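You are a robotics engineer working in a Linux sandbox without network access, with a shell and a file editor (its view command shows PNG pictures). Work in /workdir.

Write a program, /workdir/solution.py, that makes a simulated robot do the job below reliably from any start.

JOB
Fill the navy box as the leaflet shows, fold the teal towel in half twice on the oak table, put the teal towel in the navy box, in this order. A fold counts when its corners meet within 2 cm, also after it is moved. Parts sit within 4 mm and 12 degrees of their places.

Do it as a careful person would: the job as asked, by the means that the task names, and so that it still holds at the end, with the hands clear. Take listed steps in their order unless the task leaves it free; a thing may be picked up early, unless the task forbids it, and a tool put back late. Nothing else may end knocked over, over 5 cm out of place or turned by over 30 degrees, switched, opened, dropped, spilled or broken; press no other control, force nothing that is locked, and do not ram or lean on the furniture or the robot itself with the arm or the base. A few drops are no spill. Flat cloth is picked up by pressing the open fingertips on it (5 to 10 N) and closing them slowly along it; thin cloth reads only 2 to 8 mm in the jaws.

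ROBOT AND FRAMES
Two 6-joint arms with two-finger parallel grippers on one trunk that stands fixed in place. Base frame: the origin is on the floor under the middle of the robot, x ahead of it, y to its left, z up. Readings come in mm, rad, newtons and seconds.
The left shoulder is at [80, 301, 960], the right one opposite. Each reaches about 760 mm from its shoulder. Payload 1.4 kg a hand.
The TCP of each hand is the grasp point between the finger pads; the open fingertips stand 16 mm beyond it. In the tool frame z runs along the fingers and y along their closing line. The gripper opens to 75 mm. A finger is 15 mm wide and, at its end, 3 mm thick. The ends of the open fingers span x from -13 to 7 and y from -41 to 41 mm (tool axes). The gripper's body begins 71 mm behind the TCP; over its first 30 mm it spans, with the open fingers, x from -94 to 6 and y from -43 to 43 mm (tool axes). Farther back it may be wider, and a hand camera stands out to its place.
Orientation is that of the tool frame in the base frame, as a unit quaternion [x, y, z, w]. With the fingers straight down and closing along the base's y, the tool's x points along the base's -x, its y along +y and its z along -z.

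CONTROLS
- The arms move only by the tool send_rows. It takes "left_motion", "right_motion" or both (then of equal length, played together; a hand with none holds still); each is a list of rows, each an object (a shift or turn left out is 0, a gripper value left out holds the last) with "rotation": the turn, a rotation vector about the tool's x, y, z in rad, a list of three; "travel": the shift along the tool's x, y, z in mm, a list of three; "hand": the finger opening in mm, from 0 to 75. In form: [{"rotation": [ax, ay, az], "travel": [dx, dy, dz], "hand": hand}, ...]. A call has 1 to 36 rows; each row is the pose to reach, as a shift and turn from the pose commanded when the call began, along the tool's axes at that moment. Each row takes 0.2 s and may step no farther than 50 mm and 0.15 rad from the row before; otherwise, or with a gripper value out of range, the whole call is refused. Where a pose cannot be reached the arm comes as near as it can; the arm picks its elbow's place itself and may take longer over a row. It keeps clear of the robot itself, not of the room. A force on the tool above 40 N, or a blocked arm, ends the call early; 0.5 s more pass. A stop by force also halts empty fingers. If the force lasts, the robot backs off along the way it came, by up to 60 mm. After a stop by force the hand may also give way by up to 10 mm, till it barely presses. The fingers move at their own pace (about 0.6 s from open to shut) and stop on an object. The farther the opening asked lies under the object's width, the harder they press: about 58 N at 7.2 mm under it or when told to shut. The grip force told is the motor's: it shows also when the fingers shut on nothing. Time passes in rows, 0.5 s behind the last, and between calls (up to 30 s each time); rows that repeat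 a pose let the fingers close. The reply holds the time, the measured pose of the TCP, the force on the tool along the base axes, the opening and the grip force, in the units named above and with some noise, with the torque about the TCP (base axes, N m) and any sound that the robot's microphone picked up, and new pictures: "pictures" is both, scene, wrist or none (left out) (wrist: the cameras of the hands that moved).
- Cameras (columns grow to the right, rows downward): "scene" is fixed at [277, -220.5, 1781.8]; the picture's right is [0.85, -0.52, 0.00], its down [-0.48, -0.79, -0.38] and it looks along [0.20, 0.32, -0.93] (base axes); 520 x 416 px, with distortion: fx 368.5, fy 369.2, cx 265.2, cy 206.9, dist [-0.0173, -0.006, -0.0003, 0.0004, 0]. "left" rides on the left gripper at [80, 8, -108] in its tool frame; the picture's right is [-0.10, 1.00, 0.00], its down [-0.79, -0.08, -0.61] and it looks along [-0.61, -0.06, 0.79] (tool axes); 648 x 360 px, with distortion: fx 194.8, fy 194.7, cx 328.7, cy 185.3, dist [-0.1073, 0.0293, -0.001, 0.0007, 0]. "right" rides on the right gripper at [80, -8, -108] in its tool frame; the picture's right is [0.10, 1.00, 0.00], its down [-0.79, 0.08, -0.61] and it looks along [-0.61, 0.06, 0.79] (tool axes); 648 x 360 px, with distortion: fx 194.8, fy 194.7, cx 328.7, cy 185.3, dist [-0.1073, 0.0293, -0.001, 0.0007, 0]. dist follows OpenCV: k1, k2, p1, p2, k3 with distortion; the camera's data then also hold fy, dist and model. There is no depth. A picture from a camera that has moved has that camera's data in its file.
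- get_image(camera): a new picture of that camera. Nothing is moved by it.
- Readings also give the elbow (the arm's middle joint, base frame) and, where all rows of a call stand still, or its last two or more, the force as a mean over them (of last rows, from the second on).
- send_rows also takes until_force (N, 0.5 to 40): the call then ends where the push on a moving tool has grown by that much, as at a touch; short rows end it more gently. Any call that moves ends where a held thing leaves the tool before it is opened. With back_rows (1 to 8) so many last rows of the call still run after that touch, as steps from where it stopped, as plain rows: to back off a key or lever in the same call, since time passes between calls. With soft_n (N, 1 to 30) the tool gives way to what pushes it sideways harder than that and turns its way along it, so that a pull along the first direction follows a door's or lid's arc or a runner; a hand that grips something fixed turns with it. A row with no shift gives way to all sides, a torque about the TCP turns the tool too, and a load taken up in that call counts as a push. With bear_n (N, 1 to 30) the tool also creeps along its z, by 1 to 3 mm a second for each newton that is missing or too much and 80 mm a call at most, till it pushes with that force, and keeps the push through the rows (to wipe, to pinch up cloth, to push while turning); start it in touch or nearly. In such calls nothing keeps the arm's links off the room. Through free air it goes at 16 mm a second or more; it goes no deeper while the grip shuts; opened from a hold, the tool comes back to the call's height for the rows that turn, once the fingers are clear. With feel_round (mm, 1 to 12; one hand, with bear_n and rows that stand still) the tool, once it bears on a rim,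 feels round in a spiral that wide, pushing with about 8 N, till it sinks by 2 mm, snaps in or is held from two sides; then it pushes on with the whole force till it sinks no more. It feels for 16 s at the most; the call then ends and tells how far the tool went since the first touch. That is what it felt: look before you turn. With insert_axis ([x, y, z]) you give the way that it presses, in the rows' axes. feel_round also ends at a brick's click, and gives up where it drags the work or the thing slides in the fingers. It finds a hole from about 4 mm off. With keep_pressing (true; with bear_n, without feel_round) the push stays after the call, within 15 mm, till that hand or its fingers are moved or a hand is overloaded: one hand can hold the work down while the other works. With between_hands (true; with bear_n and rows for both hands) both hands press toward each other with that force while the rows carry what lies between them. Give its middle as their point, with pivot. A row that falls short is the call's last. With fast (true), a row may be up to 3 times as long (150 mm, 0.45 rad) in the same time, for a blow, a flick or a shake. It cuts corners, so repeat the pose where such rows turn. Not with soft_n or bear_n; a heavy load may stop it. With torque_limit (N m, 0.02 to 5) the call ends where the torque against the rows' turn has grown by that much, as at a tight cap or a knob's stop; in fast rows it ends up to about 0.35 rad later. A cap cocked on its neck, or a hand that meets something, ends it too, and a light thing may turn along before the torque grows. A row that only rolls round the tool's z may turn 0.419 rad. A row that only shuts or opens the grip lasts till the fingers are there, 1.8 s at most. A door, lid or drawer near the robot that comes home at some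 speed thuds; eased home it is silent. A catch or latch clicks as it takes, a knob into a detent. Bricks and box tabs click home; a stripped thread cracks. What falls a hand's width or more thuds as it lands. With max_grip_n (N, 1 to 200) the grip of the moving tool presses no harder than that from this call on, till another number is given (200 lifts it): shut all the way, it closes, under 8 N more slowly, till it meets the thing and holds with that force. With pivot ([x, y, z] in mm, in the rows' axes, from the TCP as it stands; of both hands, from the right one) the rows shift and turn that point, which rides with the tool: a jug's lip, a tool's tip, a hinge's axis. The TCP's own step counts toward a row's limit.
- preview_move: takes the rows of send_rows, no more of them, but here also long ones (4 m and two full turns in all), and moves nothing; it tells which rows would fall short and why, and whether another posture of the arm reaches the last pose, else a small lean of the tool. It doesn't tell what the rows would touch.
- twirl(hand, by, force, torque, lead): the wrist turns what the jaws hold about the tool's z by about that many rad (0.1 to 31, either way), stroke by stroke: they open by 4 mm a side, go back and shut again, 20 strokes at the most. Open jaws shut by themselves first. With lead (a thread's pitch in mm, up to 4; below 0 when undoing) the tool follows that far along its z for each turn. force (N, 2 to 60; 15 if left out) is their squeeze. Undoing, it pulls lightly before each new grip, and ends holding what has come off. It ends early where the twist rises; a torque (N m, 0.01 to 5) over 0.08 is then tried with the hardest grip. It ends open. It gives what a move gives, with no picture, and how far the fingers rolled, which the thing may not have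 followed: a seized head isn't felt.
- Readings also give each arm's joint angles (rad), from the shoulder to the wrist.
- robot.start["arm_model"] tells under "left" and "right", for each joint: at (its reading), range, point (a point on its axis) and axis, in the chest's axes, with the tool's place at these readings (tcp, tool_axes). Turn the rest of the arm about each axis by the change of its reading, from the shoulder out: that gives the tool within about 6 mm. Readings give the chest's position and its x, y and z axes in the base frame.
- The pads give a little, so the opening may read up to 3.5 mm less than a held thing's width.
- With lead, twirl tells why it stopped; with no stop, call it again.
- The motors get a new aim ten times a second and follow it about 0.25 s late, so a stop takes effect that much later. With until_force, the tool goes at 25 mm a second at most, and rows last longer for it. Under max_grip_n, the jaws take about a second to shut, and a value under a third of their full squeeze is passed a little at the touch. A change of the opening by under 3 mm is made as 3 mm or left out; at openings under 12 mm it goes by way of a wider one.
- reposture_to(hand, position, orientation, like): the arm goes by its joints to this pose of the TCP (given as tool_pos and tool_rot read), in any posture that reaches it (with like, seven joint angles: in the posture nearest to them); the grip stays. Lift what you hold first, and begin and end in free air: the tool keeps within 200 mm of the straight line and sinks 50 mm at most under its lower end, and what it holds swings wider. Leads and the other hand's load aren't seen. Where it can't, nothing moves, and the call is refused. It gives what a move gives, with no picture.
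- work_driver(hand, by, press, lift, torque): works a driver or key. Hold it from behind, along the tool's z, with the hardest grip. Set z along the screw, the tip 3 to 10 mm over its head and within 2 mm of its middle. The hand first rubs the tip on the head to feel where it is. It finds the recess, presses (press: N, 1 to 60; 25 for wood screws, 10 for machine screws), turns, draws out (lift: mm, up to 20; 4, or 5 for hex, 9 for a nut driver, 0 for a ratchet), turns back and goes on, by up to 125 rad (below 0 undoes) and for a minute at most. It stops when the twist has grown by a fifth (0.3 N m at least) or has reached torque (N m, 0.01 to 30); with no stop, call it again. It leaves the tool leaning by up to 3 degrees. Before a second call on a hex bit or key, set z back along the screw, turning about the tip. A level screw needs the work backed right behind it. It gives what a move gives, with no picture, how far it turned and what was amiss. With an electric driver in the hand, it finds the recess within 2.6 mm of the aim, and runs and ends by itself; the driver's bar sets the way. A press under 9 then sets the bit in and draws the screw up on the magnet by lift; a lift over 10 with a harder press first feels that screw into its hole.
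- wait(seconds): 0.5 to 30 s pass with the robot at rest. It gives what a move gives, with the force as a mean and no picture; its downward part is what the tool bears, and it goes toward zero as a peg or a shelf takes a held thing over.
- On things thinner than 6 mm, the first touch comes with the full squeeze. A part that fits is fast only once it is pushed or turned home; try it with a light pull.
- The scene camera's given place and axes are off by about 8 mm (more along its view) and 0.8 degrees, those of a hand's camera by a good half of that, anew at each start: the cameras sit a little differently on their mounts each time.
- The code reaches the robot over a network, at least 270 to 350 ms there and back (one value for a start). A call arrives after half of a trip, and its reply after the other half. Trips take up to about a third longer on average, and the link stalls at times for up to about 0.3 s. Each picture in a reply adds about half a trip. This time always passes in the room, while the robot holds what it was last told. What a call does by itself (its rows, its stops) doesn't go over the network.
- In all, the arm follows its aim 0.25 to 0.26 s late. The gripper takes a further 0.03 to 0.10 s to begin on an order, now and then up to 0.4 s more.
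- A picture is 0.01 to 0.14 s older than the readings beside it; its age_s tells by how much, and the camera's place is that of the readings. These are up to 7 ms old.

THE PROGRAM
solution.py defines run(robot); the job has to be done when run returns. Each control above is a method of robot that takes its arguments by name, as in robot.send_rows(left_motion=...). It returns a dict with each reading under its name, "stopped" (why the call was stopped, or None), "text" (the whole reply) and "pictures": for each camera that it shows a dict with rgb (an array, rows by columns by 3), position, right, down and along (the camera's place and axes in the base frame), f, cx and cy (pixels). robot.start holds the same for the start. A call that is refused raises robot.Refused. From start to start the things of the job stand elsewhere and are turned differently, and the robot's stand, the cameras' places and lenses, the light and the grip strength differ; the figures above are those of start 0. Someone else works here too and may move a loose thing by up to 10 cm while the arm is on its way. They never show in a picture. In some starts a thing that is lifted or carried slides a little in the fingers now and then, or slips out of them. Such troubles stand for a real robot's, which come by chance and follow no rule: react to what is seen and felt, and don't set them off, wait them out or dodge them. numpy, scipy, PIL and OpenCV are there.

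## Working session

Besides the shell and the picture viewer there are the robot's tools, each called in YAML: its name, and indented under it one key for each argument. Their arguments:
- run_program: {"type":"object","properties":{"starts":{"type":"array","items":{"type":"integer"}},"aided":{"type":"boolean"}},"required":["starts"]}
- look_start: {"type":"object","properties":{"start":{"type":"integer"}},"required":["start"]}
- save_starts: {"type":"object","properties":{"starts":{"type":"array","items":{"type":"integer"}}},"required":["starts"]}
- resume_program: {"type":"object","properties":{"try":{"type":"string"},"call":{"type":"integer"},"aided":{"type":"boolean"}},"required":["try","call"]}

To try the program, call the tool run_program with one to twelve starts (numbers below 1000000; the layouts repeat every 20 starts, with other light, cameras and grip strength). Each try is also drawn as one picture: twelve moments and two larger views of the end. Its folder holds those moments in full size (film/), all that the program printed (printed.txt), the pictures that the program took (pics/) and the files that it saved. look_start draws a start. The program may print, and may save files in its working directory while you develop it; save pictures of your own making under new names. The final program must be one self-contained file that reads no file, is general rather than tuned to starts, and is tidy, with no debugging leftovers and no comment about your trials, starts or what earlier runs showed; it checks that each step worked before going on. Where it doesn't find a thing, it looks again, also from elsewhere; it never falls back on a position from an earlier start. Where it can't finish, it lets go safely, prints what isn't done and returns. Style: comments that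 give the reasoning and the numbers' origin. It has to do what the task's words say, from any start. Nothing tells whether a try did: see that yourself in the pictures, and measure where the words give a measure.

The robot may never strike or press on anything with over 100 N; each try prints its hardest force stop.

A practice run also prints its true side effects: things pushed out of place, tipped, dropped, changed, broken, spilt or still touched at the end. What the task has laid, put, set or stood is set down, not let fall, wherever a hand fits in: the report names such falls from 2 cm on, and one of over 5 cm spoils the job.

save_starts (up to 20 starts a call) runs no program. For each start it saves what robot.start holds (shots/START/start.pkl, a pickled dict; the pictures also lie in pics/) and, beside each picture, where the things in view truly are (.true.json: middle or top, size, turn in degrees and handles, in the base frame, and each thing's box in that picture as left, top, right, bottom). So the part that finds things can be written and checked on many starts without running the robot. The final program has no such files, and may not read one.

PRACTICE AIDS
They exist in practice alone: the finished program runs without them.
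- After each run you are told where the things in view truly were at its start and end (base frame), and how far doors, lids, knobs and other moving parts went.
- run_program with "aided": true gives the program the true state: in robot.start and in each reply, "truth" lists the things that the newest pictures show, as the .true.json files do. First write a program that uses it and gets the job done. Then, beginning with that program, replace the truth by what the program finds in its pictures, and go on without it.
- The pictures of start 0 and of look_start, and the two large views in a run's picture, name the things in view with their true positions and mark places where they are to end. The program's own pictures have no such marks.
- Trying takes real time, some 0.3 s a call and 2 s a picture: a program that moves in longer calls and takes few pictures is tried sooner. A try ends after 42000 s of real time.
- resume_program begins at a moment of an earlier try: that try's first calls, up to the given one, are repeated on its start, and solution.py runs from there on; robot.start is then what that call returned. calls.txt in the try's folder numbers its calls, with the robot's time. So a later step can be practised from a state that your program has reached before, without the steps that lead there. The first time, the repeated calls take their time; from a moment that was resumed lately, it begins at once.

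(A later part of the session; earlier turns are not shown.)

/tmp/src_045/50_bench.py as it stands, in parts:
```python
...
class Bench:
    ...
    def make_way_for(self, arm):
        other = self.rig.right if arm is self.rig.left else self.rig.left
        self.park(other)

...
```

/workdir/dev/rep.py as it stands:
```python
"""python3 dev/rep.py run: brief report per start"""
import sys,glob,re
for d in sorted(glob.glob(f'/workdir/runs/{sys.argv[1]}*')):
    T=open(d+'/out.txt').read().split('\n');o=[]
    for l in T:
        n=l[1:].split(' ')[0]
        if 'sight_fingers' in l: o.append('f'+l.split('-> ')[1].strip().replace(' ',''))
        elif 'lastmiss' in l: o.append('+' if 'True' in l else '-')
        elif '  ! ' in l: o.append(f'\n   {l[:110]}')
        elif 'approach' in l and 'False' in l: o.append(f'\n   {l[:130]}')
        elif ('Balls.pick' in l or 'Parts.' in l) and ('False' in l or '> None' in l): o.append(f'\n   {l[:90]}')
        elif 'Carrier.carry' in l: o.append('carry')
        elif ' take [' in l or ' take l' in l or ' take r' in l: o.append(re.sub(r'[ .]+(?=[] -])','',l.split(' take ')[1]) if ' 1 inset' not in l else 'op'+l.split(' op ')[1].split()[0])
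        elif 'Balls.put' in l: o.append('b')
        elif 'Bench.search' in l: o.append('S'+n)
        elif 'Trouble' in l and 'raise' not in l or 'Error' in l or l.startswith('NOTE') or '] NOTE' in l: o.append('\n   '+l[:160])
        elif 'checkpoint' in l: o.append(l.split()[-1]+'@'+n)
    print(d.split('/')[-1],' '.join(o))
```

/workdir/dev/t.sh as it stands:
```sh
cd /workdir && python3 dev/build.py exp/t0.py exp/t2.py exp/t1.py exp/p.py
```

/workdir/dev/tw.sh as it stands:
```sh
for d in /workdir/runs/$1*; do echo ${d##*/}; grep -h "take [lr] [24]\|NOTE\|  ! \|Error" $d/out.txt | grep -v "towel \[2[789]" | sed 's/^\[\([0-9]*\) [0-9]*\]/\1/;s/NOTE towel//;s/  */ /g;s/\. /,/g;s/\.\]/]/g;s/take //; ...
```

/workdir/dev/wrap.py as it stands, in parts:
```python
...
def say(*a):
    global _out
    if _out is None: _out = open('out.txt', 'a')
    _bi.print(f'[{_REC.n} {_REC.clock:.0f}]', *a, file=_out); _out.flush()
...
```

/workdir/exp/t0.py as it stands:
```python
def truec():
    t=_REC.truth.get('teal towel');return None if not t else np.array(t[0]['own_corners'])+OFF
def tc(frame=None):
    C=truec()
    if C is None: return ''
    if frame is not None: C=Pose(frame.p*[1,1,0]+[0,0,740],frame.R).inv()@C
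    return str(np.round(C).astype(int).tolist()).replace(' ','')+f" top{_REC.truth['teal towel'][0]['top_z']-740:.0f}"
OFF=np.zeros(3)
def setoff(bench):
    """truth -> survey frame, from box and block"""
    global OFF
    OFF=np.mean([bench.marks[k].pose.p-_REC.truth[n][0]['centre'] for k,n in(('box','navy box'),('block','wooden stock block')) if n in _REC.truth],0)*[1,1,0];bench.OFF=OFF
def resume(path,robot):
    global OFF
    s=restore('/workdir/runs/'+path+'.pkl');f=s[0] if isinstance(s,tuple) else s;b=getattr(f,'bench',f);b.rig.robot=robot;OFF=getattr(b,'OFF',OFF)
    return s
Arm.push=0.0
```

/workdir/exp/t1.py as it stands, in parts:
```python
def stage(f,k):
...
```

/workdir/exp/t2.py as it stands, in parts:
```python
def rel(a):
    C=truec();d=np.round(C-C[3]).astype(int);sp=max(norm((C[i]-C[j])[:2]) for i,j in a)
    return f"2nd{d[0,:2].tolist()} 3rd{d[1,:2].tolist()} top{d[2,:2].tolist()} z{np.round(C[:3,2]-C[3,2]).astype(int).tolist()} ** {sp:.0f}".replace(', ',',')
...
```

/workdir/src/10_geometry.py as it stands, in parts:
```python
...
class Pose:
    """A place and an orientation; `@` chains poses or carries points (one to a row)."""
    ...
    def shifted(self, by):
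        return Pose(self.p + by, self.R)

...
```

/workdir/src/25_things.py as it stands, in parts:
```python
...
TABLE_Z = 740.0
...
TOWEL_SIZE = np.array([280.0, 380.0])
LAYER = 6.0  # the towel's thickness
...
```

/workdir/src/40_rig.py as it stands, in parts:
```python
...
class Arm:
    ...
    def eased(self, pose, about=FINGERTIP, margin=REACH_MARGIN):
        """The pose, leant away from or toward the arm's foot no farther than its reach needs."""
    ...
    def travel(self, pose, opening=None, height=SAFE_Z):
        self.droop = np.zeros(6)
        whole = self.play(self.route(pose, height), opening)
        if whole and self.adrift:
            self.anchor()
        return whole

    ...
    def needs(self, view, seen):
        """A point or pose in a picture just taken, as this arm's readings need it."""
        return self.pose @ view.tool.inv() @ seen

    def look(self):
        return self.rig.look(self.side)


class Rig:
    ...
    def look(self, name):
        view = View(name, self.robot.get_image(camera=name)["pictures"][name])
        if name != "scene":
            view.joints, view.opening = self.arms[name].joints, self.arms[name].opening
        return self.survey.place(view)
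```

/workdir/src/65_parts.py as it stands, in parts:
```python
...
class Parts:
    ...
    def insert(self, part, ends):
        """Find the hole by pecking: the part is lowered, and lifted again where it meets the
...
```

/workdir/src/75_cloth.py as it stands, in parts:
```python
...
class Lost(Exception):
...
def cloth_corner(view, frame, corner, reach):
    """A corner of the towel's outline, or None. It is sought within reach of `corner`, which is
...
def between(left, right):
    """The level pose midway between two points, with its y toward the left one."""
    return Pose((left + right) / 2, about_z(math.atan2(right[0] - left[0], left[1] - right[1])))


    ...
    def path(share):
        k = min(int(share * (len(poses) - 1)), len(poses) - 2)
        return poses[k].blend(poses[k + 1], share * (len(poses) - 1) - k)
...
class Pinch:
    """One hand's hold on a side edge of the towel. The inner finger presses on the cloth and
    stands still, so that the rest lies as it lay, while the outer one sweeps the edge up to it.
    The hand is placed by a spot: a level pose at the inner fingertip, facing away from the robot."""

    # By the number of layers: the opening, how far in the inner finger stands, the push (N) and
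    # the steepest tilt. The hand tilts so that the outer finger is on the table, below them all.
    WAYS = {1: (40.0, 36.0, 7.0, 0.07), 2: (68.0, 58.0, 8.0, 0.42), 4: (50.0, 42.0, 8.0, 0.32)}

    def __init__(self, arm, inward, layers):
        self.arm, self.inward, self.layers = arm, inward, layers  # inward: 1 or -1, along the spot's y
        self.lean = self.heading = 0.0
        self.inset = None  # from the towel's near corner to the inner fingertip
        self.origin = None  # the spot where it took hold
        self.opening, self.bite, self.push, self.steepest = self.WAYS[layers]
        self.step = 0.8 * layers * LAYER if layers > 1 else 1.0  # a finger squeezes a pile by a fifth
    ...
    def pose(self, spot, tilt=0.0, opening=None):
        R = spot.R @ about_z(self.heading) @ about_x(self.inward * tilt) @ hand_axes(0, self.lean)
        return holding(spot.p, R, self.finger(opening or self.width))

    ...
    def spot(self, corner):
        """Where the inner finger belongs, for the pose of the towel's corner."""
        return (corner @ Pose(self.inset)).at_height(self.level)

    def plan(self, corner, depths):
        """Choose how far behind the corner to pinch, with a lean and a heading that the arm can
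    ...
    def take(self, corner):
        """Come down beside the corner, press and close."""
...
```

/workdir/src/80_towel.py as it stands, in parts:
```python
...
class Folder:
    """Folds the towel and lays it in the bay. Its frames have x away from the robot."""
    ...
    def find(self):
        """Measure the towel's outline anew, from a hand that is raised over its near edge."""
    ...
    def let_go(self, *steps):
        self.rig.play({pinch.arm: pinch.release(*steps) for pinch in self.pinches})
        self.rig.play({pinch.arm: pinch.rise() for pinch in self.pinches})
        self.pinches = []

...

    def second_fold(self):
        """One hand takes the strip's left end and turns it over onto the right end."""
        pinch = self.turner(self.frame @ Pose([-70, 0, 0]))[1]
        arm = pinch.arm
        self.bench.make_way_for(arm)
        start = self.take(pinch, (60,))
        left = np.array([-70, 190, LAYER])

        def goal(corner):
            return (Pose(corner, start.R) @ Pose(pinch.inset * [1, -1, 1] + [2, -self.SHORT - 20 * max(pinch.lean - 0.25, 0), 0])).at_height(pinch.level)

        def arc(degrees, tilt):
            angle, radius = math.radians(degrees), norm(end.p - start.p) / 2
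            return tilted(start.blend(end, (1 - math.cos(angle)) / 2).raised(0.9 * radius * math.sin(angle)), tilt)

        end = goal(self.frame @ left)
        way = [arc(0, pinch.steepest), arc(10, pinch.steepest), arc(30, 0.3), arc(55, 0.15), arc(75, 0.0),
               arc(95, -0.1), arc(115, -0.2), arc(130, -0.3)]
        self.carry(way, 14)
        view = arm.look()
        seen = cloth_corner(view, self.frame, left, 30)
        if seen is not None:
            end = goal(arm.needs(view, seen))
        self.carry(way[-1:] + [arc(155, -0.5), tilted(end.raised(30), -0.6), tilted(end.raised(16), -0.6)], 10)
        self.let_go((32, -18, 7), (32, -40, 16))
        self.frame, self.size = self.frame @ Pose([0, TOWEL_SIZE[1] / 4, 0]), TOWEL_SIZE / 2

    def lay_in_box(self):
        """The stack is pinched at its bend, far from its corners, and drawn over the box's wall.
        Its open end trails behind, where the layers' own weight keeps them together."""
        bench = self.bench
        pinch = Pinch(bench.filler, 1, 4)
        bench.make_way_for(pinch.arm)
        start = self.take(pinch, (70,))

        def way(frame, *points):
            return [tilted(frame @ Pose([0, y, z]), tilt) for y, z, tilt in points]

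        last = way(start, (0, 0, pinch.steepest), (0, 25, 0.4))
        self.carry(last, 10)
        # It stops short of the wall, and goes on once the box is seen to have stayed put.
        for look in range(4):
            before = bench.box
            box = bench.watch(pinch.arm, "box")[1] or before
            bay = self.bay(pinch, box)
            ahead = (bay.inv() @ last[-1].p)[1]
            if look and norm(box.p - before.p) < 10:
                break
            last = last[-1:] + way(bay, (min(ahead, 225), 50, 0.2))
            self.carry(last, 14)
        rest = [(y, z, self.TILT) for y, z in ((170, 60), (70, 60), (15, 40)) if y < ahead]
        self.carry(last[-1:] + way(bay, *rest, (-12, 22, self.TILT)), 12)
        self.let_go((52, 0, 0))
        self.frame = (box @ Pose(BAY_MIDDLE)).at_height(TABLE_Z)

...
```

run_program:
  starts: [21,22,23,24,26,28,33,35,37,39,0,17]
  aided: true

```text
start 21: the program ran to its end; ended at 712 s after 360 calls; force stops 0; side effects: none; picture: runs/068_start21/film.png
truly, at the start (base frame, mm): white gift ball middle [305.0, 432.0, 761.0], turned 110.0 degrees; yellow gift ball middle [629.0, 479.0, 761.0], turned 8.0 degrees; pink gift ball middle [480.0, 465.0, 773.0], turned -180.0 degrees; orange golf tee middle [369.0, 395.0, 781.0], turned -90.0 degrees; orange golf tee middle [404.0, 396.0, 781.0], turned -90.0 degrees; orange golf tee middle [440.0, 396.0, 781.0], turned -90.0 degrees; orange golf tee middle [476.0, 396.0, 781.0], turned -90.0 degrees; silver pitch repairer middle [524.0, 395.0, 782.0], turned -90.0 degrees; red ball marker middle [574.0, 395.0, 766.0], turned -90.0 degrees; teal towel middle [525.0, 139.0, 743.0], its own corners [[379.0, 335.0, 743.0],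 [383.0, -45.0, 743.0], [662.0, -53.0, 743.0], [658.0, 328.0, 745.0]], 100% lying open; oak table top [640.0, 100.0, 740.0], turned -90.0 degrees; navy box top [561.0, -235.0, 746.0], turned -90.0 degrees; navy box middle [500.0, -235.0, 757.0], turned -90.0 degrees; wooden stock block middle [475.0, 432.0, 751.0], turned -90.0 degrees
truly, at the end (base frame, mm): white gift ball middle [427.0, -160.0, 777.0], turned -51.0 degrees; yellow gift ball middle [427.0, -235.0, 777.0], turned -143.0 degrees; pink gift ball middle [427.0, -310.0, 777.0], turned 98.0 degrees; orange golf tee middle [367.0, -225.0, 781.0], turned -127.0 degrees; orange golf tee middle [369.0, -194.0, 781.0], turned -116.0 degrees; orange golf tee middle [367.0, -164.0, 781.0], turned -110.0 degrees; orange golf tee middle [369.0, -131.0, 781.0], turned -105.0 degrees; silver pitch repairer middle [370.0, -268.0, 782.0], turned -90.0 degrees; red ball marker middle [367.0, -322.0, 766.0], turned -90.0 degrees; teal towel middle [554.0, -233.0, 759.0], its own corners [[466.0, -160.0, 753.0], [466.0, -165.0, 766.0], [465.0, -178.0, 767.0], [479.0, -144.0, 749.0]], 27% lying open; oak table top [640.0, 100.0, 740.0], turned -90.0 degrees; navy box top [561.0, -235.0, 746.0], turned -90.0 degrees; wooden stock block middle [471.0, 436.0, 751.0], turned -90.0 degrees; navy box middle [500.0, -235.0, 757.0], turned -90.0 degrees
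Done.

start 22: the program ran to its end; ended at 710 s after 366 calls; force stops 0; side effects: none; picture: runs/068_start22/film.png
truly, at the start (base frame, mm): white gift ball middle [267.0, 434.0, 761.0], turned -61.0 degrees; yellow gift ball middle [591.0, 507.0, 761.0], turned -176.0 degrees; pink gift ball middle [339.0, 548.0, 761.0], turned 150.0 degrees; orange golf tee middle [350.0, 321.0, 781.0], turned -92.0 degrees; orange golf tee middle [386.0, 322.0, 781.0], turned -92.0 degrees; orange golf tee middle [422.0, 320.0, 781.0], turned -92.0 degrees; orange golf tee middle [458.0, 319.0, 781.0], turned -92.0 degrees; silver pitch repairer middle [506.0, 317.0, 782.0], turned -92.0 degrees; red ball marker middle [556.0, 315.0, 766.0], turned -92.0 degrees; teal towel middle [381.0, 89.0, 743.0], its own corners [[245.0, 292.0, 743.0], [230.0, -88.0, 743.0], [508.0, -109.0, 743.0], [523.0, 271.0, 745.0]], 100% lying open; oak table top [540.0, 50.0, 740.0], turned -90.0 degrees; navy box top [461.0, -285.0, 746.0], turned -90.0 degrees; navy box middle [400.0, -285.0, 757.0], turned -90.0 degrees; wooden stock block middle [458.0, 356.0, 751.0], turned -92.0 degrees
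truly, at the end (base frame, mm): white gift ball middle [327.0, -210.0, 777.0], turned 137.0 degrees; yellow gift ball middle [327.0, -285.0, 777.0], turned 36.0 degrees; pink gift ball middle [327.0, -360.0, 777.0], turned -37.0 degrees; orange golf tee middle [268.0, -275.0, 781.0], turned -111.0 degrees; orange golf tee middle [268.0, -244.0, 781.0], turned -126.0 degrees; orange golf tee middle [267.0, -212.0, 781.0], turned -119.0 degrees; orange golf tee middle [269.0, -181.0, 781.0], turned -109.0 degrees; silver pitch repairer middle [267.0, -318.0, 782.0], turned -89.0 degrees; red ball marker middle [267.0, -373.0, 766.0], turned -90.0 degrees; teal towel middle [453.0, -293.0, 759.0], its own corners [[376.0, -206.0, 754.0], [377.0, -209.0, 767.0], [371.0, -219.0, 768.0], [378.0, -216.0, 749.0]], 27% lying open; oak table top [540.0, 50.0, 740.0], turned -90.0 degrees; navy box top [461.0, -285.0, 746.0], turned -90.0 degrees; navy box middle [400.0, -285.0, 757.0], turned -90.0 degrees; wooden stock block middle [457.0, 356.0, 751.0], turned -92.0 degrees
Done.

start 23: the program ran to its end; ended at 707 s after 358 calls; force stops 0; side effects: none; picture: runs/068_start23/film.png
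truly, at the start (base frame, mm): white gift ball middle [634.0, 341.0, 761.0], turned -126.0 degrees; yellow gift ball middle [635.0, 433.0, 761.0], turned 81.0 degrees; pink gift ball middle [538.0, 486.0, 761.0], turned 173.0 degrees; orange golf tee middle [349.0, 337.0, 781.0], turned -92.0 degrees; orange golf tee middle [384.0, 337.0, 781.0], turned -92.0 degrees; orange golf tee middle [420.0, 335.0, 781.0], turned -92.0 degrees; orange golf tee middle [456.0, 334.0, 781.0], turned -92.0 degrees; silver pitch repairer middle [504.0, 331.0, 782.0], turned -92.0 degrees; red ball marker middle [554.0, 329.0, 766.0], turned -92.0 degrees; teal towel middle [476.0, 81.0, 743.0], its own corners [[322.0, 271.0, 743.0], [342.0, -109.0, 743.0], [620.0, -105.0, 743.0], [601.0, 275.0, 745.0]], 100% lying open; oak table top [640.0, 50.0, 740.0], turned -90.0 degrees; navy box top [561.0, -285.0, 746.0], turned -90.0 degrees; navy box middle [500.0, -285.0, 757.0], turned -90.0 degrees; wooden stock block middle [457.0, 370.0, 751.0], turned -92.0 degrees
truly, at the end (base frame, mm): white gift ball middle [427.0, -210.0, 777.0], turned 87.0 degrees; yellow gift ball middle [427.0, -285.0, 777.0], turned -71.0 degrees; pink gift ball middle [427.0, -360.0, 777.0], turned 0.0 degrees; orange golf tee middle [367.0, -275.0, 781.0], turned -131.0 degrees; orange golf tee middle [369.0, -244.0, 781.0], turned -117.0 degrees; orange golf tee middle [369.0, -212.0, 781.0], turned -109.0 degrees; orange golf tee middle [367.0, -183.0, 781.0], turned -103.0 degrees; silver pitch repairer middle [368.0, -318.0, 782.0], turned -90.0 degrees; red ball marker middle [367.0, -373.0, 766.0], turned -90.0 degrees; teal towel middle [565.0, -279.0, 758.0], its own corners [[501.0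, -177.0, 754.0], [497.0, -194.0, 766.0], [497.0, -203.0, 770.0], [503.0, -182.0, 749.0]], 27% lying open; oak table top [640.0, 50.0, 740.0], turned -90.0 degrees; navy box top [561.0, -285.0, 746.0], turned -90.0 degrees; wooden stock block middle [459.0, 374.0, 751.0], turned -92.0 degrees; navy box middle [500.0, -285.0, 757.0], turned -90.0 degrees
Done.

start 24: the program ran to its end; ended at 821 s after 418 calls; force stops 0; side effects: none; picture: runs/068_start24/film.png
truly, at the start (base frame, mm): white gift ball middle [363.0, 558.0, 761.0], turned 81.0 degrees; yellow gift ball middle [232.0, 397.0, 761.0], turned -93.0 degrees; pink gift ball middle [465.0, 548.0, 761.0], turned 68.0 degrees; orange golf tee middle [297.0, 391.0, 781.0], turned -98.0 degrees; orange golf tee middle [332.0, 387.0, 781.0], turned -98.0 degrees; orange golf tee middle [368.0, 383.0, 781.0], turned -98.0 degrees; orange golf tee middle [403.0, 378.0, 781.0], turned -98.0 degrees; silver pitch repairer middle [451.0, 370.0, 782.0], turned -98.0 degrees; red ball marker middle [500.0, 364.0, 766.0], turned -98.0 degrees; teal towel middle [363.0, 115.0, 743.0], its own corners [[207.0, 303.0, 743.0], [231.0, -76.0, 743.0], [510.0, -69.0, 743.0], [485.0, 311.0, 745.0]], 100% lying open; oak table top [540.0, 100.0, 740.0], turned -90.0 degrees; navy box top [461.0, -235.0, 746.0], turned -90.0 degrees; wooden stock block middle [407.0, 414.0, 751.0], turned -98.0 degrees; navy box middle [400.0, -235.0, 757.0], turned -90.0 degrees
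truly, at the end (base frame, mm): white gift ball middle [327.0, -160.0, 777.0], turned -107.0 degrees; pink gift ball middle [327.0, -310.0, 777.0], turned -132.0 degrees; orange golf tee middle [269.0, -226.0, 781.0], turned -103.0 degrees; orange golf tee middle [269.0, -194.0, 781.0], turned -126.0 degrees; orange golf tee middle [268.0, -163.0, 781.0], turned -115.0 degrees; silver pitch repairer middle [268.0, -267.0, 782.0], turned -90.0 degrees; red ball marker middle [268.0, -322.0, 766.0], turned -90.0 degrees; teal towel middle [457.0, -240.0, 759.0], its own corners [[383.0, -153.0, 754.0], [377.0, -161.0, 764.0], [377.0, -165.0, 769.0], [384.0, -161.0, 749.0]], 27% lying open; oak table top [540.0, 100.0, 740.0], turned -90.0 degrees; navy box top [461.0, -235.0, 746.0], turned -90.0 degrees; wooden stock block middle [407.0, 416.0, 751.0], turned -98.0 degrees; navy box middle [400.0, -235.0, 757.0], turned -90.0 degrees
Done.

start 26: the program ran to its end; ended at 708 s after 355 calls; force stops 0; side effects: none; picture: runs/068_start26/film.png
truly, at the start (base frame, mm): white gift ball middle [732.0, 383.0, 761.0], turned -121.0 degrees; yellow gift ball middle [488.0, 523.0, 761.0], turned -53.0 degrees; pink gift ball middle [414.0, 453.0, 761.0], turned 97.0 degrees; orange golf tee middle [369.0, 295.0, 781.0], turned -90.0 degrees; orange golf tee middle [404.0, 296.0, 781.0], turned -90.0 degrees; orange golf tee middle [440.0, 296.0, 781.0], turned -90.0 degrees; orange golf tee middle [476.0, 296.0, 781.0], turned -90.0 degrees; silver pitch repairer middle [524.0, 295.0, 782.0], turned -90.0 degrees; red ball marker middle [574.0, 295.0, 766.0], turned -90.0 degrees; teal towel middle [514.0, 6.0, 743.0], its own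 corners [[382.0, 212.0, 743.0], [360.0, -168.0, 743.0], [637.0, -194.0, 743.0], [659.0, 186.0, 745.0]], 100% lying open; oak table top [640.0, 0.0, 740.0], turned -90.0 degrees; navy box top [561.0, -335.0, 746.0], turned -90.0 degrees; navy box middle [500.0, -335.0, 757.0], turned -90.0 degrees; wooden stock block middle [475.0, 332.0, 751.0], turned -90.0 degrees
truly, at the end (base frame, mm): white gift ball middle [427.0, -260.0, 777.0], turned 107.0 degrees; yellow gift ball middle [427.0, -335.0, 777.0], turned 133.0 degrees; pink gift ball middle [427.0, -410.0, 777.0], turned -83.0 degrees; orange golf tee middle [367.0, -324.0, 781.0], turned -138.0 degrees; orange golf tee middle [367.0, -295.0, 781.0], turned -124.0 degrees; orange golf tee middle [368.0, -263.0, 781.0], turned -122.0 degrees; orange golf tee middle [369.0, -231.0, 781.0], turned -111.0 degrees; silver pitch repairer middle [369.0, -367.0, 782.0], turned -90.0 degrees; red ball marker middle [367.0, -422.0, 766.0], turned -90.0 degrees; teal towel middle [569.0, -348.0, 759.0], its own corners [[506.0, -253.0, 757.0], [501.0, -255.0, 765.0], [501.0, -264.0, 768.0], [508.0, -262.0, 749.0]], 27% lying open; oak table top [640.0, 0.0, 740.0], turned -90.0 degrees; navy box top [561.0, -335.0, 746.0], turned -90.0 degrees; navy box middle [500.0, -335.0, 757.0], turned -90.0 degrees; wooden stock block middle [473.0, 333.0, 751.0], turned -90.0 degrees
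Done.

start 28: the program ran to its end; ended at 752 s after 377 calls; force stops 0; side effects: none; picture: runs/068_start28/film.png
truly, at the start (base frame, mm): white gift ball middle [649.0, 503.0, 761.0], turned -113.0 degrees; yellow gift ball middle [612.0, 366.0, 761.0], turned -71.0 degrees; pink gift ball middle [415.0, 590.0, 761.0], turned 15.0 degrees; orange golf tee middle [315.0, 341.0, 781.0], turned -90.0 degrees; orange golf tee middle [350.0, 342.0, 781.0], turned -90.0 degrees; orange golf tee middle [386.0, 342.0, 781.0], turned -90.0 degrees; orange golf tee middle [422.0, 342.0, 781.0], turned -90.0 degrees; silver pitch repairer middle [470.0, 341.0, 782.0], turned -90.0 degrees; red ball marker middle [520.0, 341.0, 766.0], turned -90.0 degrees; teal towel middle [506.0, 89.0, 743.0], its own corners [[352.0, 279.0, 743.0], [372.0, -101.0, 743.0], [651.0, -96.0, 743.0], [630.0, 284.0, 745.0]], 100% lying open; oak table top [590.0, 50.0, 740.0], turned -90.0 degrees; navy box top [511.0, -285.0, 746.0], turned -90.0 degrees; wooden stock block middle [421.0, 379.0, 751.0], turned -90.0 degrees; navy box middle [450.0, -285.0, 757.0], turned -90.0 degrees
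truly, at the end (base frame, mm): white gift ball middle [377.0, -210.0, 777.0], turned 108.0 degrees; yellow gift ball middle [377.0, -285.0, 777.0], turned 143.0 degrees; pink gift ball middle [377.0, -360.0, 777.0], turned -174.0 degrees; orange golf tee middle [319.0, -274.0, 781.0], turned -135.0 degrees; orange golf tee middle [319.0, -244.0, 781.0], turned -126.0 degrees; orange golf tee middle [319.0, -213.0, 781.0], turned -115.0 degrees; orange golf tee middle [318.0, -182.0, 781.0], turned -108.0 degrees; silver pitch repairer middle [317.0, -317.0, 782.0], turned -90.0 degrees; red ball marker middle [318.0, -371.0, 766.0], turned -90.0 degrees; teal towel middle [509.0, -281.0, 758.0], its own corners [[434.0, -189.0, 755.0], [435.0, -202.0, 767.0], [432.0, -213.0, 768.0], [436.0, -190.0, 749.0]], 27% lying open; oak table top [590.0, 50.0, 740.0], turned -90.0 degrees; navy box top [511.0, -285.0, 746.0], turned -90.0 degrees; wooden stock block middle [421.0, 379.0, 751.0], turned -90.0 degrees; navy box middle [450.0, -285.0, 757.0], turned -90.0 degrees
Done.

start 33: the program ran to its end; ended at 660 s after 344 calls; force stops 0; side effects: none; picture: runs/068_start33/film.png
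truly, at the start (base frame, mm): white gift ball middle [630.0, 428.0, 761.0], turned -135.0 degrees; yellow gift ball middle [341.0, 489.0, 761.0], turned 105.0 degrees; pink gift ball middle [379.0, 405.0, 773.0], turned -93.0 degrees; orange golf tee middle [344.0, 337.0, 781.0], turned -93.0 degrees; orange golf tee middle [379.0, 336.0, 781.0], turned -93.0 degrees; orange golf tee middle [415.0, 334.0, 781.0], turned -93.0 degrees; orange golf tee middle [451.0, 332.0, 781.0], turned -93.0 degrees; silver pitch repairer middle [499.0, 329.0, 782.0], turned -93.0 degrees; red ball marker middle [549.0, 326.0, 766.0], turned -93.0 degrees; teal towel middle [563.0, 71.0, 743.0], its own corners [[404.0, 256.0, 743.0], [435.0, -123.0, 743.0], [713.0, -110.0, 743.0], [682.0, 269.0, 745.0]], 100% lying open; oak table top [640.0, 50.0, 740.0], turned -90.0 degrees; navy box top [561.0, -285.0, 746.0], turned -90.0 degrees; wooden stock block middle [452.0, 369.0, 751.0], turned -93.0 degrees; navy box middle [500.0, -285.0, 757.0], turned -90.0 degrees
truly, at the end (base frame, mm): white gift ball middle [427.0, -210.0, 777.0], turned -139.0 degrees; yellow gift ball middle [427.0, -285.0, 777.0], turned 62.0 degrees; pink gift ball middle [427.0, -360.0, 777.0], turned -164.0 degrees; orange golf tee middle [367.0, -276.0, 781.0], turned -153.0 degrees; orange golf tee middle [367.0, -245.0, 781.0], turned -142.0 degrees; orange golf tee middle [367.0, -213.0, 781.0], turned -131.0 degrees; orange golf tee middle [369.0, -181.0, 781.0], turned -121.0 degrees; silver pitch repairer middle [368.0, -318.0, 782.0], turned -90.0 degrees; red ball marker middle [367.0, -371.0, 766.0], turned -90.0 degrees; teal towel middle [563.0, -287.0, 759.0], its own corners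 [[489.0, -197.0, 754.0], [490.0, -197.0, 766.0], [492.0, -203.0, 770.0], [491.0, -210.0, 749.0]], 27% lying open; oak table top [640.0, 50.0, 740.0], turned -90.0 degrees; navy box top [561.0, -285.0, 746.0], turned -90.0 degrees; wooden stock block middle [452.0, 370.0, 751.0], turned -93.0 degrees; navy box middle [500.0, -285.0, 757.0], turned -90.0 degrees
Done.

start 35: the program ran to its end; ended at 741 s after 369 calls; force stops 0; side effects: none; picture: runs/068_start35/film.png
truly, at the start (base frame, mm): white gift ball middle [537.0, 347.0, 761.0], turned 102.0 degrees; yellow gift ball middle [559.0, 453.0, 761.0], turned 8.0 degrees; pink gift ball middle [316.0, 575.0, 761.0], turned -87.0 degrees; orange golf tee middle [269.0, 395.0, 781.0], turned -90.0 degrees; orange golf tee middle [304.0, 396.0, 781.0], turned -90.0 degrees; orange golf tee middle [340.0, 396.0, 781.0], turned -90.0 degrees; orange golf tee middle [376.0, 396.0, 781.0], turned -90.0 degrees; silver pitch repairer middle [424.0, 395.0, 782.0], turned -90.0 degrees; red ball marker middle [474.0, 395.0, 766.0], turned -90.0 degrees; teal towel middle [432.0, 142.0, 743.0], its own corners [[287.0, 339.0, 743.0], [290.0, -42.0, 743.0], [568.0, -50.0, 743.0], [565.0, 331.0, 745.0]], 100% lying open; oak table top [540.0, 100.0, 740.0], turned -90.0 degrees; navy box top [461.0, -235.0, 746.0], turned -90.0 degrees; wooden stock block middle [375.0, 432.0, 751.0], turned -90.0 degrees; navy box middle [400.0, -235.0, 757.0], turned -90.0 degrees; leaflet middle [690.0, 87.0, 873.0], turned -89.0 degrees
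truly, at the end (base frame, mm): white gift ball middle [327.0, -160.0, 777.0], turned -49.0 degrees; yellow gift ball middle [327.0, -235.0, 777.0], turned -167.0 degrees; pink gift ball middle [327.0, -310.0, 777.0], turned 50.0 degrees; orange golf tee middle [267.0, -225.0, 781.0], turned -76.0 degrees; orange golf tee middle [267.0, -194.0, 781.0], turned -127.0 degrees; orange golf tee middle [268.0, -162.0, 781.0], turned -113.0 degrees; orange golf tee middle [268.0, -132.0, 781.0], turned -133.0 degrees; silver pitch repairer middle [268.0, -268.0, 782.0], turned -90.0 degrees; red ball marker middle [268.0, -323.0, 766.0], turned -90.0 degrees; teal towel middle [464.0, -246.0, 759.0], its own corners [[396.0, -166.0, 754.0], [394.0, -148.0, 766.0], [392.0, -160.0, 767.0], [398.0, -167.0, 749.0]], 28% lying open; oak table top [540.0, 100.0, 740.0], turned -90.0 degrees; navy box top [461.0, -235.0, 746.0], turned -90.0 degrees; wooden stock block middle [374.0, 437.0, 751.0], turned -91.0 degrees; navy box middle [400.0, -235.0, 757.0], turned -90.0 degrees
Done.

start 37: the program ran to its end; ended at 708 s after 362 calls; force stops 0; side effects: none; picture: runs/068_start37/film.png
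truly, at the start (base frame, mm): white gift ball middle [366.0, 292.0, 761.0], turned -100.0 degrees; yellow gift ball middle [589.0, 487.0, 761.0], turned 61.0 degrees; pink gift ball middle [456.0, 527.0, 761.0], turned -142.0 degrees; orange golf tee middle [443.0, 314.0, 781.0], turned -85.0 degrees; orange golf tee middle [478.0, 318.0, 781.0], turned -85.0 degrees; orange golf tee middle [514.0, 321.0, 781.0], turned -85.0 degrees; orange golf tee middle [550.0, 324.0, 781.0], turned -85.0 degrees; silver pitch repairer middle [597.0, 327.0, 782.0], turned -85.0 degrees; red ball marker middle [647.0, 331.0, 766.0], turned -85.0 degrees; teal towel middle [576.0, 66.0, 743.0], its own corners [[437.0, 267.0, 743.0], [428.0, -114.0, 743.0], [706.0, -130.0, 743.0], [715.0, 251.0, 745.0]], 100% lying open; oak table top [690.0, 50.0, 740.0], turned -90.0 degrees; navy box top [611.0, -285.0, 746.0], turned -90.0 degrees; navy box middle [550.0, -285.0, 757.0], turned -90.0 degrees; wooden stock block middle [545.0, 360.0, 751.0], turned -85.0 degrees
truly, at the end (base frame, mm): white gift ball middle [477.0, -210.0, 777.0], turned -100.0 degrees; yellow gift ball middle [477.0, -285.0, 777.0], turned 55.0 degrees; pink gift ball middle [477.0, -360.0, 777.0], turned 170.0 degrees; orange golf tee middle [418.0, -276.0, 781.0], turned -152.0 degrees; orange golf tee middle [419.0, -243.0, 781.0], turned -145.0 degrees; orange golf tee middle [417.0, -212.0, 781.0], turned -136.0 degrees; orange golf tee middle [417.0, -181.0, 781.0], turned -112.0 degrees; silver pitch repairer middle [418.0, -317.0, 782.0], turned -90.0 degrees; red ball marker middle [417.0, -373.0, 766.0], turned -91.0 degrees; teal towel middle [607.0, -293.0, 759.0], its own corners [[529.0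, -207.0, 755.0], [527.0, -216.0, 767.0], [532.0, -218.0, 772.0], [536.0, -212.0, 749.0]], 26% lying open; oak table top [690.0, 50.0, 740.0], turned -90.0 degrees; navy box top [611.0, -285.0, 746.0], turned -90.0 degrees; wooden stock block middle [542.0, 360.0, 751.0], turned -85.0 degrees; navy box middle [550.0, -285.0, 757.0], turned -90.0 degrees
Done.

start 39: the program ran to its end; ended at 742 s after 372 calls; force stops 0; side effects: none; picture: runs/068_start39/film.png
truly, at the start (base frame, mm): white gift ball middle [636.0, 490.0, 761.0], turned 135.0 degrees; yellow gift ball middle [420.0, 573.0, 761.0], turned -119.0 degrees; pink gift ball middle [538.0, 363.0, 761.0], turned -115.0 degrees; orange golf tee middle [230.0, 382.0, 781.0], turned -87.0 degrees; orange golf tee middle [265.0, 385.0, 781.0], turned -87.0 degrees; orange golf tee middle [301.0, 387.0, 781.0], turned -87.0 degrees; orange golf tee middle [337.0, 388.0, 781.0], turned -87.0 degrees; silver pitch repairer middle [385.0, 390.0, 782.0], turned -87.0 degrees; red ball marker middle [435.0, 392.0, 766.0], turned -87.0 degrees; teal towel middle [389.0, 139.0, 743.0], its own corners [[238.0, 331.0, 743.0], [253.0, -49.0, 743.0], [531.0, -48.0, 743.0], [516.0, 332.0, 745.0]], 100% lying open; oak table top [540.0, 100.0, 740.0], turned -90.0 degrees; navy box top [461.0, -235.0, 746.0], turned -90.0 degrees; wooden stock block middle [334.0, 425.0, 751.0], turned -87.0 degrees; navy box middle [400.0, -235.0, 757.0], turned -90.0 degrees
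truly, at the end (base frame, mm): white gift ball middle [327.0, -160.0, 777.0], turned -34.0 degrees; yellow gift ball middle [327.0, -235.0, 777.0], turned 46.0 degrees; pink gift ball middle [327.0, -310.0, 777.0], turned -4.0 degrees; orange golf tee middle [268.0, -226.0, 781.0], turned -74.0 degrees; orange golf tee middle [269.0, -193.0, 781.0], turned -122.0 degrees; orange golf tee middle [267.0, -162.0, 781.0], turned -112.0 degrees; orange golf tee middle [268.0, -131.0, 781.0], turned -103.0 degrees; silver pitch repairer middle [268.0, -267.0, 782.0], turned -90.0 degrees; red ball marker middle [267.0, -323.0, 766.0], turned -90.0 degrees; teal towel middle [465.0, -230.0, 758.0], its own corners [[397.0, -138.0, 755.0], [398.0, -146.0, 768.0], [392.0, -157.0, 768.0], [405.0, -127.0, 749.0]], 26% lying open; oak table top [540.0, 100.0, 740.0], turned -90.0 degrees; navy box top [461.0, -235.0, 746.0], turned -90.0 degrees; wooden stock block middle [332.0, 426.0, 751.0], turned -87.0 degrees; navy box middle [400.0, -235.0, 757.0], turned -90.0 degrees
Done.

start 0: the program ran to its end; ended at 707 s after 377 calls; force stops 0; side effects: none; picture: runs/068_start0/film.png
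truly, at the start (base frame, mm): white gift ball middle [735.0, 385.0, 761.0], turned 12.0 degrees; yellow gift ball middle [394.0, 487.0, 761.0], turned -163.0 degrees; pink gift ball middle [489.0, 522.0, 761.0], turned -95.0 degrees; orange golf tee middle [384.0, 335.0, 781.0], turned -91.0 degrees; orange golf tee middle [419.0, 336.0, 781.0], turned -91.0 degrees; orange golf tee middle [455.0, 335.0, 781.0], turned -91.0 degrees; orange golf tee middle [491.0, 335.0, 781.0], turned -91.0 degrees; silver pitch repairer middle [539.0, 333.0, 782.0], turned -91.0 degrees; red ball marker middle [589.0, 333.0, 766.0], turned -91.0 degrees; teal towel middle [502.0, 53.0, 743.0], its own corners [[360.0, 252.0, 743.0], [357.0, -129.0, 743.0], [635.0, -141.0, 743.0], [638.0, 240.0, 745.0]], 100% lying open; oak table top [690.0, 50.0, 740.0], turned -90.0 degrees; navy box top [611.0, -285.0, 746.0], turned -90.0 degrees; wooden stock block middle [491.0, 372.0, 751.0], turned -91.0 degrees; navy box middle [550.0, -285.0, 757.0], turned -90.0 degrees
truly, at the end (base frame, mm): white gift ball middle [477.0, -210.0, 777.0], turned -125.0 degrees; yellow gift ball middle [477.0, -285.0, 777.0], turned 28.0 degrees; pink gift ball middle [477.0, -360.0, 777.0], turned 87.0 degrees; orange golf tee middle [419.0, -274.0, 781.0], turned -111.0 degrees; orange golf tee middle [419.0, -243.0, 781.0], turned -135.0 degrees; orange golf tee middle [418.0, -214.0, 781.0], turned -112.0 degrees; orange golf tee middle [418.0, -182.0, 781.0], turned -88.0 degrees; silver pitch repairer middle [419.0, -317.0, 782.0], turned -90.0 degrees; red ball marker middle [417.0, -371.0, 766.0], turned -90.0 degrees; teal towel middle [614.0, -291.0, 759.0], its own corners [[542.0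, -204.0, 754.0], [531.0, -211.0, 763.0], [530.0, -216.0, 768.0], [550.0, -207.0, 749.0]], 28% lying open; oak table top [690.0, 50.0, 740.0], turned -90.0 degrees; navy box top [611.0, -285.0, 746.0], turned -90.0 degrees; wooden stock block middle [489.0, 374.0, 751.0], turned -91.0 degrees; navy box middle [550.0, -285.0, 757.0], turned -90.0 degrees
Done.

start 17: the program ran to its end; ended at 700 s after 363 calls; force stops 0; side effects: none; picture: runs/068_start17/film.png
truly, at the start (base frame, mm): white gift ball middle [365.0, 292.0, 761.0], turned -100.0 degrees; yellow gift ball middle [588.0, 487.0, 761.0], turned 61.0 degrees; pink gift ball middle [456.0, 528.0, 761.0], turned -142.0 degrees; orange golf tee middle [443.0, 314.0, 781.0], turned -85.0 degrees; orange golf tee middle [478.0, 318.0, 781.0], turned -85.0 degrees; orange golf tee middle [513.0, 321.0, 781.0], turned -85.0 degrees; orange golf tee middle [549.0, 324.0, 781.0], turned -85.0 degrees; silver pitch repairer middle [597.0, 327.0, 782.0], turned -85.0 degrees; red ball marker middle [647.0, 332.0, 766.0], turned -85.0 degrees; teal towel middle [576.0, 66.0, 743.0], its own corners [[437.0, 267.0, 743.0], [429.0, -113.0, 743.0], [706.0, -129.0, 743.0], [714.0, 251.0, 745.0]], 100% lying open; oak table top [690.0, 50.0, 740.0], turned -90.0 degrees; navy box top [611.0, -285.0, 746.0], turned -90.0 degrees; navy box middle [550.0, -285.0, 757.0], turned -90.0 degrees; wooden stock block middle [545.0, 360.0, 751.0], turned -85.0 degrees
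truly, at the end (base frame, mm): white gift ball middle [477.0, -210.0, 777.0], turned -94.0 degrees; yellow gift ball middle [477.0, -285.0, 777.0], turned 44.0 degrees; pink gift ball middle [477.0, -360.0, 777.0], turned 172.0 degrees; orange golf tee middle [418.0, -275.0, 781.0], turned -151.0 degrees; orange golf tee middle [418.0, -244.0, 781.0], turned -143.0 degrees; orange golf tee middle [418.0, -214.0, 781.0], turned -135.0 degrees; orange golf tee middle [419.0, -181.0, 781.0], turned -129.0 degrees; silver pitch repairer middle [418.0, -317.0, 782.0], turned -90.0 degrees; red ball marker middle [419.0, -372.0, 766.0], turned -89.0 degrees; teal towel middle [612.0, -290.0, 758.0], its own corners [[547.0, -191.0, 754.0], [529.0, -215.0, 760.0], [536.0, -215.0, 767.0], [551.0, -200.0, 749.0]], 28% lying open; oak table top [690.0, 50.0, 740.0], turned -90.0 degrees; navy box top [611.0, -285.0, 746.0], turned -90.0 degrees; wooden stock block middle [544.0, 361.0, 751.0], turned -85.0 degrees; navy box middle [550.0, -285.0, 757.0], turned -90.0 degrees
Done.
```

```bash
cd /workdir && sh dev/tw.sh 068; python3 dev/rep.py 068 | grep -v NOTE | sed 's/f([^)]*)//g' | cut -c1-200; grep -c "shows tee . False" runs/068*/out.txt | grep -v ":0"
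```

```text
068_start0
38 ! stopped in row 3 (left hand): the held thing left the tool; the commanded pose is now the measured one []|320 [150,383] L[-5,10] R[-6,14] gap116|327 l 2 [59,59] tip [64,43] op 6.5 F 5.0 0.50/0.0|334 [139,185] 2nd[-6,10] 3rd[-14,5] top[-11,2] z[4,16,21] ** 15|343 r 4 [69,42] tip [74,43] op 8.6 F 8.0 0.50/0.0|352 [165,192] 2nd[-8,3] 3rd[-19,-4] top[-20,-9] z[5,14,19] ** 22 bay[0,3]|
068_start17
306 [148,382] L[-2,9] R[-10,15] gap95|312 l 2 [59,58] tip [62,45] op 6.0 F 6.0 0.55/0.0|319 [142,188] 2nd[-2,10] 3rd[-20,-10] top[-9,-11] z[3,13,21] ** 27|328 r 4 [67,41] tip [77,45] op 8.5 F 8.0 0.40/0.0|337 [160,196] 2nd[-4,9] 3rd[-22,-15] top[-15,-15] z[5,11,18] ** 30 bay[-3,3]|
068_start21
303 [151,380] L[-2,12] R[-6,14] gap98|309 l 2 [58,56] tip [65,40] op 8.1 F 7.0 0.30/0.0|316 [137,182] 2nd[-2,12] 3rd[-1,10] top[4,5] z[3,18,22] ** 12|324 r 4 [71,44] tip [73,39] op 7.0 F 10.0 0.45/0.0|333 [161,202] 2nd[-13,-16] 3rd[-13,-21] top[-14,-34] z[4,17,18] ** 37 bay[-9,4]|
068_start22
308 [150,387] L[0,9] R[ 3,12] gap90|316 l 2 [58,59] tip [62,40] op 6.5 F 6.0 0.30/0.0|323 [140,185] 2nd[0,8] 3rd[4,7] top[0,2] z[5,19,22] ** 8|333 r 4 [67,40] tip [72,39] op 9.2 F 10.0 0.20/0.0|342 [151,196] 2nd[-2,10] 3rd[-1,7] top[-7,-3] z[5,18,19] ** 14 bay[-9,-3]|
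068_start23
303 [149,385] L[ 1,11] R[-9,14] gap150|310 l 2 [58,58] tip [65,36] op 7.4 F 9.0 0.20/0.0|317 [138,188] 2nd[1,10] 3rd[-2,23] top[3,14] z[4,13,20] ** 23|325 r 4 [71,46] tip [76,42] op 7.4 F 10.0 0.45/0.0|334 [157,198] 2nd[-2,5] 3rd[-6,-12] top[-6,-21] z[5,17,21] ** 26 bay[2,8]|
068_start24
91 ! None ["left hand out of reach, approached as far as the arm can: row 14 (row 14: the arm would meet the robot's body; short b|93 ! None ["left hand out of reach, approached as far as the arm can: row 1 (row 1: the arm would meet the robot's body; short by |95 ! None ["left hand out of reach, approached as far as the arm can: row 1 (row 1: the arm would meet the robot's body; short by |96 ! None ["left hand out of reach, approached as far as the arm can: row 1 (row 1: the arm would meet the robot's body; short by |100 ! None ["left hand out of reach, approached as far as the arm can: row 1 (row 1: the arm would meet the robot's body; short by|102 ! None ["left hand out of reach, approached as far as the arm can: row 1 (row 1: the arm would meet the robot's body; short by|330 [149,382] L[3,8] R[ 1,12] gap106|337 l 2 [58,57] tip [64,45] op 7.0 F 6.0 0.20/0.0|344 [141,181] 2nd[4,10] 3rd[0,6] top[4,6] z[4,17,22] ** 11|361 r 4 [74,51] tip [74,31] op 49.9 F 10.0 0.65/0.0|361 NOTE put_down [49.9]|366 [141,180] 2nd[4,10] 3rd[-1,5] top[2,3] z[3,16,22] ** 11|383 r 4 [67,42] tip [74,46] op 8.6 F 7.0 0.40/0.0|392 [150,189] 2nd[-1,8] 3rd[-7,0] top[-7,-4] z[5,15,20] ** 13 bay[-6,0]|
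068_start26
298 [146,379] L[-2,9] R[-5,14] gap167|306 l 2 [57,59] tip [63,42] op 6.7 F 7.0 0.30/0.0|313 [138,181] 2nd[-2,9] 3rd[-5,9] top[2,6] z[7,16,22] ** 10|321 r 4 [71,43] tip [76,43] op 10.9 F 8.0 0.35/0.0|330 [160,193] 2nd[-2,9] 3rd[-7,7] top[-7,-2] z[8,16,19] ** 12 bay[ 7,-4]|
068_start28
320 [150,383] L[1,9] R[-4,13] gap119|327 l 2 [58,58] tip [64,48] op 8.3 F 4.0 0.20/0.0|334 [137,182] 2nd[0,10] 3rd[-2,4] top[1,4] z[4,17,23] ** 10|342 r 4 [68,46] tip [69,39] op 8.5 F 11.0 0.20/0.0|351 [158,202] 2nd[-2,1] 3rd[-1,-12] top[-4,-23] z[6,18,19] ** 24 bay[1,4]|
068_start33
288 [149,385] L[ 0,11] R[-7,14] gap150|294 l 2 [60,58] tip [65,52] op 8.3 F 2.0 0.25/0.0|301 [138,189] 2nd[0,10] 3rd[5,14] top[7,5] z[5,18,20] ** 15|310 r 4 [67,40] tip [76,45] op 9.3 F 6.0 0.50/0.0|319 [161,194] 2nd[-2,13] 3rd[-1,13] top[1,7] z[5,17,21] ** 13 bay[0,5]|
068_start35
314 [148,381] L[-1,10] R[-7,12] gap61|321 l 2 [57,57] tip [63,38] op 10.2 F 8.0 0.20/0.0|328 [142,188] 2nd[-1,9] 3rd[1,27] top[3,9] z[4,14,19] ** 27|337 r 4 [68,41] tip [69,44] op 8.4 F 9.0 0.20/0.0|346 [145,198] 2nd[-2,1] 3rd[-4,19] top[-6,7] z[5,17,18] ** 19 bay[ 1,-3]|
068_start37
303 [146,390] L[-4,10] R[-8,13] gap97|309 l 2 [59,58] tip [62,44] op 6.1 F 5.0 0.55/0.0|316 [138,178] 2nd[-3,10] 3rd[-6,-1] top[3,-1] z[4,18,25] ** 13|326 r 4 [68,41] tip [74,42] op 9.9 F 10.0 0.40/0.0|335 [158,191] 2nd[-7,5] 3rd[-9,-4] top[-4,-6] z[6,18,23] ** 11 bay[-3,-3]|
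068_start39
315 [147,384] L[-1,9] R[-1,13] gap73|322 l 2 [56,59] tip [62,47] op 6.2 F 5.0 0.20/0.0|329 [138,181] 2nd[-1,9] 3rd[0,1] top[3,0] z[3,19,25] ** 10|338 r 4 [68,46] tip [74,47] op 8.1 F 8.0 0.20/0.0|347 [148,188] 2nd[-8,-11] 3rd[-7,-19] top[-13,-30] z[6,19,19] ** 33 bay[0,5]|
068_start0 S2     S30 look@30 
   [38 83]   ! stopped in row 3 (left hand): the held thing left the tool; the commanded pose is now the measured carry carry block@67 b b b b b b balls@151 + + + - + - + + parts@258 carry filled@285 
068_start17 S2     S30 look@30 carry block@55 b b b b b b balls@139 + - + - + + + - + parts@246 carry filled@272 
068_start21 S2     S30 look@30 b carry block@68 b b b b b balls@138 - + + + - + - + + parts@242 carry filled@270 
068_start22 S2     S30 look@30 carry block@55 b b b b b b balls@139 - + + - + - + - + + parts@249 carry filled@275 
068_start23 S2     S30 look@30 carry block@54 b b b b b b balls@137 + - + - + + - + - + parts@243 carry filled@270 
068_start24 S9     S38 look@38 carry block@62 b b 
   [91 187]   ! None ["left hand out of reach, approached as far as the arm can: row 14 (row 14: the arm would me 
   [93 189]   ! None ["left hand out of reach, approached as far as the arm can: row 1 (row 1: the arm would meet 
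   [95 190]   ! None ["left hand out of reach, approached as far as the arm can: row 1 (row 1: the arm would meet 
   [95 190] Arm.approach (P[226.5 408.2 767.8]y-57.1,8,3.00) -> False [1.8, 0.0, 54.3] [-0.2  0.4 -0.8] droop[0.0, 0.0, 0.0] 
   [96 192]   ! None ["left hand out of reach, approached as far as the arm can: row 1 (row 1: the arm would meet 
   [96 192] Balls.pick (left,yellow) -> False  
   [100 197]   ! None ["left hand out of reach, approached as far as the arm can: row 1 (row 1: the arm would mee 
   [102 199]   ! None ["left hand out of reach, approached as far as the arm can: row 1 (row 1: the arm would mee 
   [102 199] Arm.approach (P[227.  408.5 768.7]y-57.0,8,3.00) -> False [-1.2, -3.8, 46.9] [-1.1  0.3  0.4] droop[0.0, 0.0, 0.0] 
   [103 200] Balls.pick (left,yellow) -> False  b b b b balls@161 - + + - + + - + - + parts@268 carry filled@294 
068_start26 S2     S30 look@30 carry block@54 b b b b b b balls@137 - + + + + - + + parts@238 carry filled@264 
068_start28 S2     S30 look@30 carry block@53 b b b b b b balls@136 + - + + - + 
   [220 431] Arm.approach (P[476.4 -37.3 824. ]y-91.1,8) -> False [-5.5, -9.2, 17.2] [ 0.1 -0.1  5.8] droop[0.0, 0.0, 0.0] 
   [222 434] Parts.take (pitch repairer) -> None w26.5 - + - + parts@259 carry filled@286 
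068_start33 S2     S30 look@30 carry block@56 b b b b b balls@127 - + + + + + + parts@230 carry filled@256 
068_start35 S2     S32 look@32 carry block@58 b b b b b b balls@141 - + - + - + + - + - + parts@257 carry filled@283 
068_start37 S2     S30 look@30 carry block@56 b b b b b b balls@139 - + + - + + + + parts@244 carry filled@270 
068_start39 S2     S30 look@30 carry block@55 b b b b b b balls@143 - + - + - + + - + + parts@254 carry filled@281 
```

```bash
cd /workdir && cp -r src src_flip
python3 - <<'E'
import sys;sys.path.insert(0,'dev');from ed import *
open('src/75_cloth.py','a').write('''

class Ridge(Pinch):
    """A hold across the middle of the once folded towel."""

    def __init__(self, arm):
        super().__init__(arm, 1, 2)
        self.opening, self.bite, self.push, self.steepest = 75.0, 7.0, 9.0, 0.0
        self.level, self.width = TABLE_Z + self.step, 12.0

    def finger(self, opening):
        return super().finger(0)

    def astride(self, spot, opening):
        return self.pose(spot)

    def held(self):
        return 1.4 < self.arm.opening < 20
''')
between('src/80_towel.py','    def second_fold(self):','    def lay_in_box','''    def second_fold(self):
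        """One hand lifts the strip by its middle and lays it down."""
        edge = self.frame @ Pose([-self.size[0] / 2, 0, 0])
        pinch = min((Ridge(arm) for arm in self.rig.arms.values()), key=lambda ridge: ridge.plan(edge, (72,)))
        arm = pinch.arm
        self.bench.make_way_for(arm)
        arm.travel(arm.eased(pinch.pose(pinch.spot(edge)).shifted(edge.R @ [-25, 0, 80])), pinch.opening)
        view = arm.look()
        ends = [cloth_corner(view, self.frame, np.r_[self.size * [-0.5, side], LAYER], 30) for side in (0.5, -0.5)]
        if any(end is None for end in ends):
            raise Lost
        edge = between(*(arm.needs(view, end) for end in ends))
        pinch.plan(edge, (72,))
        self.pinches.append(pinch)
        pinch.take(edge)
        start = pinch.spot(edge)

        def way(*points):
            return [start @ Pose([0, y, z]) for y, z in points]

        self.carry(way((0, 0), (0, 30)), 8)
        self.carry(way((0, 30), (10, 120), (70, 175), (100, 175)), 16)
        self.carry(way((100, 175), (40, 145), (-30, 95)), 14)
        self.carry(way((-30, 95), (-90, 45), (-130, 15)), 12)
        self.let_go((52, 0, 0))
        self.frame, self.size = self.frame @ Pose([0, -50, 0]), TOWEL_SIZE / 2

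''')
sub('src/75_cloth.py','4: (50.0, 42.0, 8.0, 0.32)','4: (54.0, 40.0, 8.0, 0.32)')
sub('exp/t0.py','C=truec();d=np.round(C-C[3])','C=truec()[[2,3,0,1]];d=np.round(C-C[3])')
E
cat > exp/p.py <<'E'
_carry=Folder.carry
def carry(f,*a,**k):
    _carry(f,*a,**k);f.pinches[0].arm.look();say(' op',f.pinches[0].arm.opening,tc(Pose(f.pinches[0].tip)))
def run(robot):
    f=resume('058_start6/ck_t1',robot);f.find();Folder.carry=carry;stage(f,1);Folder.carry=_carry;stage(f,2)
E
sh dev/t.sh
```

```text
2458 linesTraceback (most recent call last):
  File "<stdin>", line 50, in <module>
  File "/workdir/dev/ed.py", line 4, in sub
    assert s.count(a)==1,(path,s.count(a),a[:60]);s=s.replace(a,b)
           ^^^^^^^^^^^^^
AssertionError: ('exp/t0.py', 0, 'C=truec();d=np.round(C-C[3])')
```

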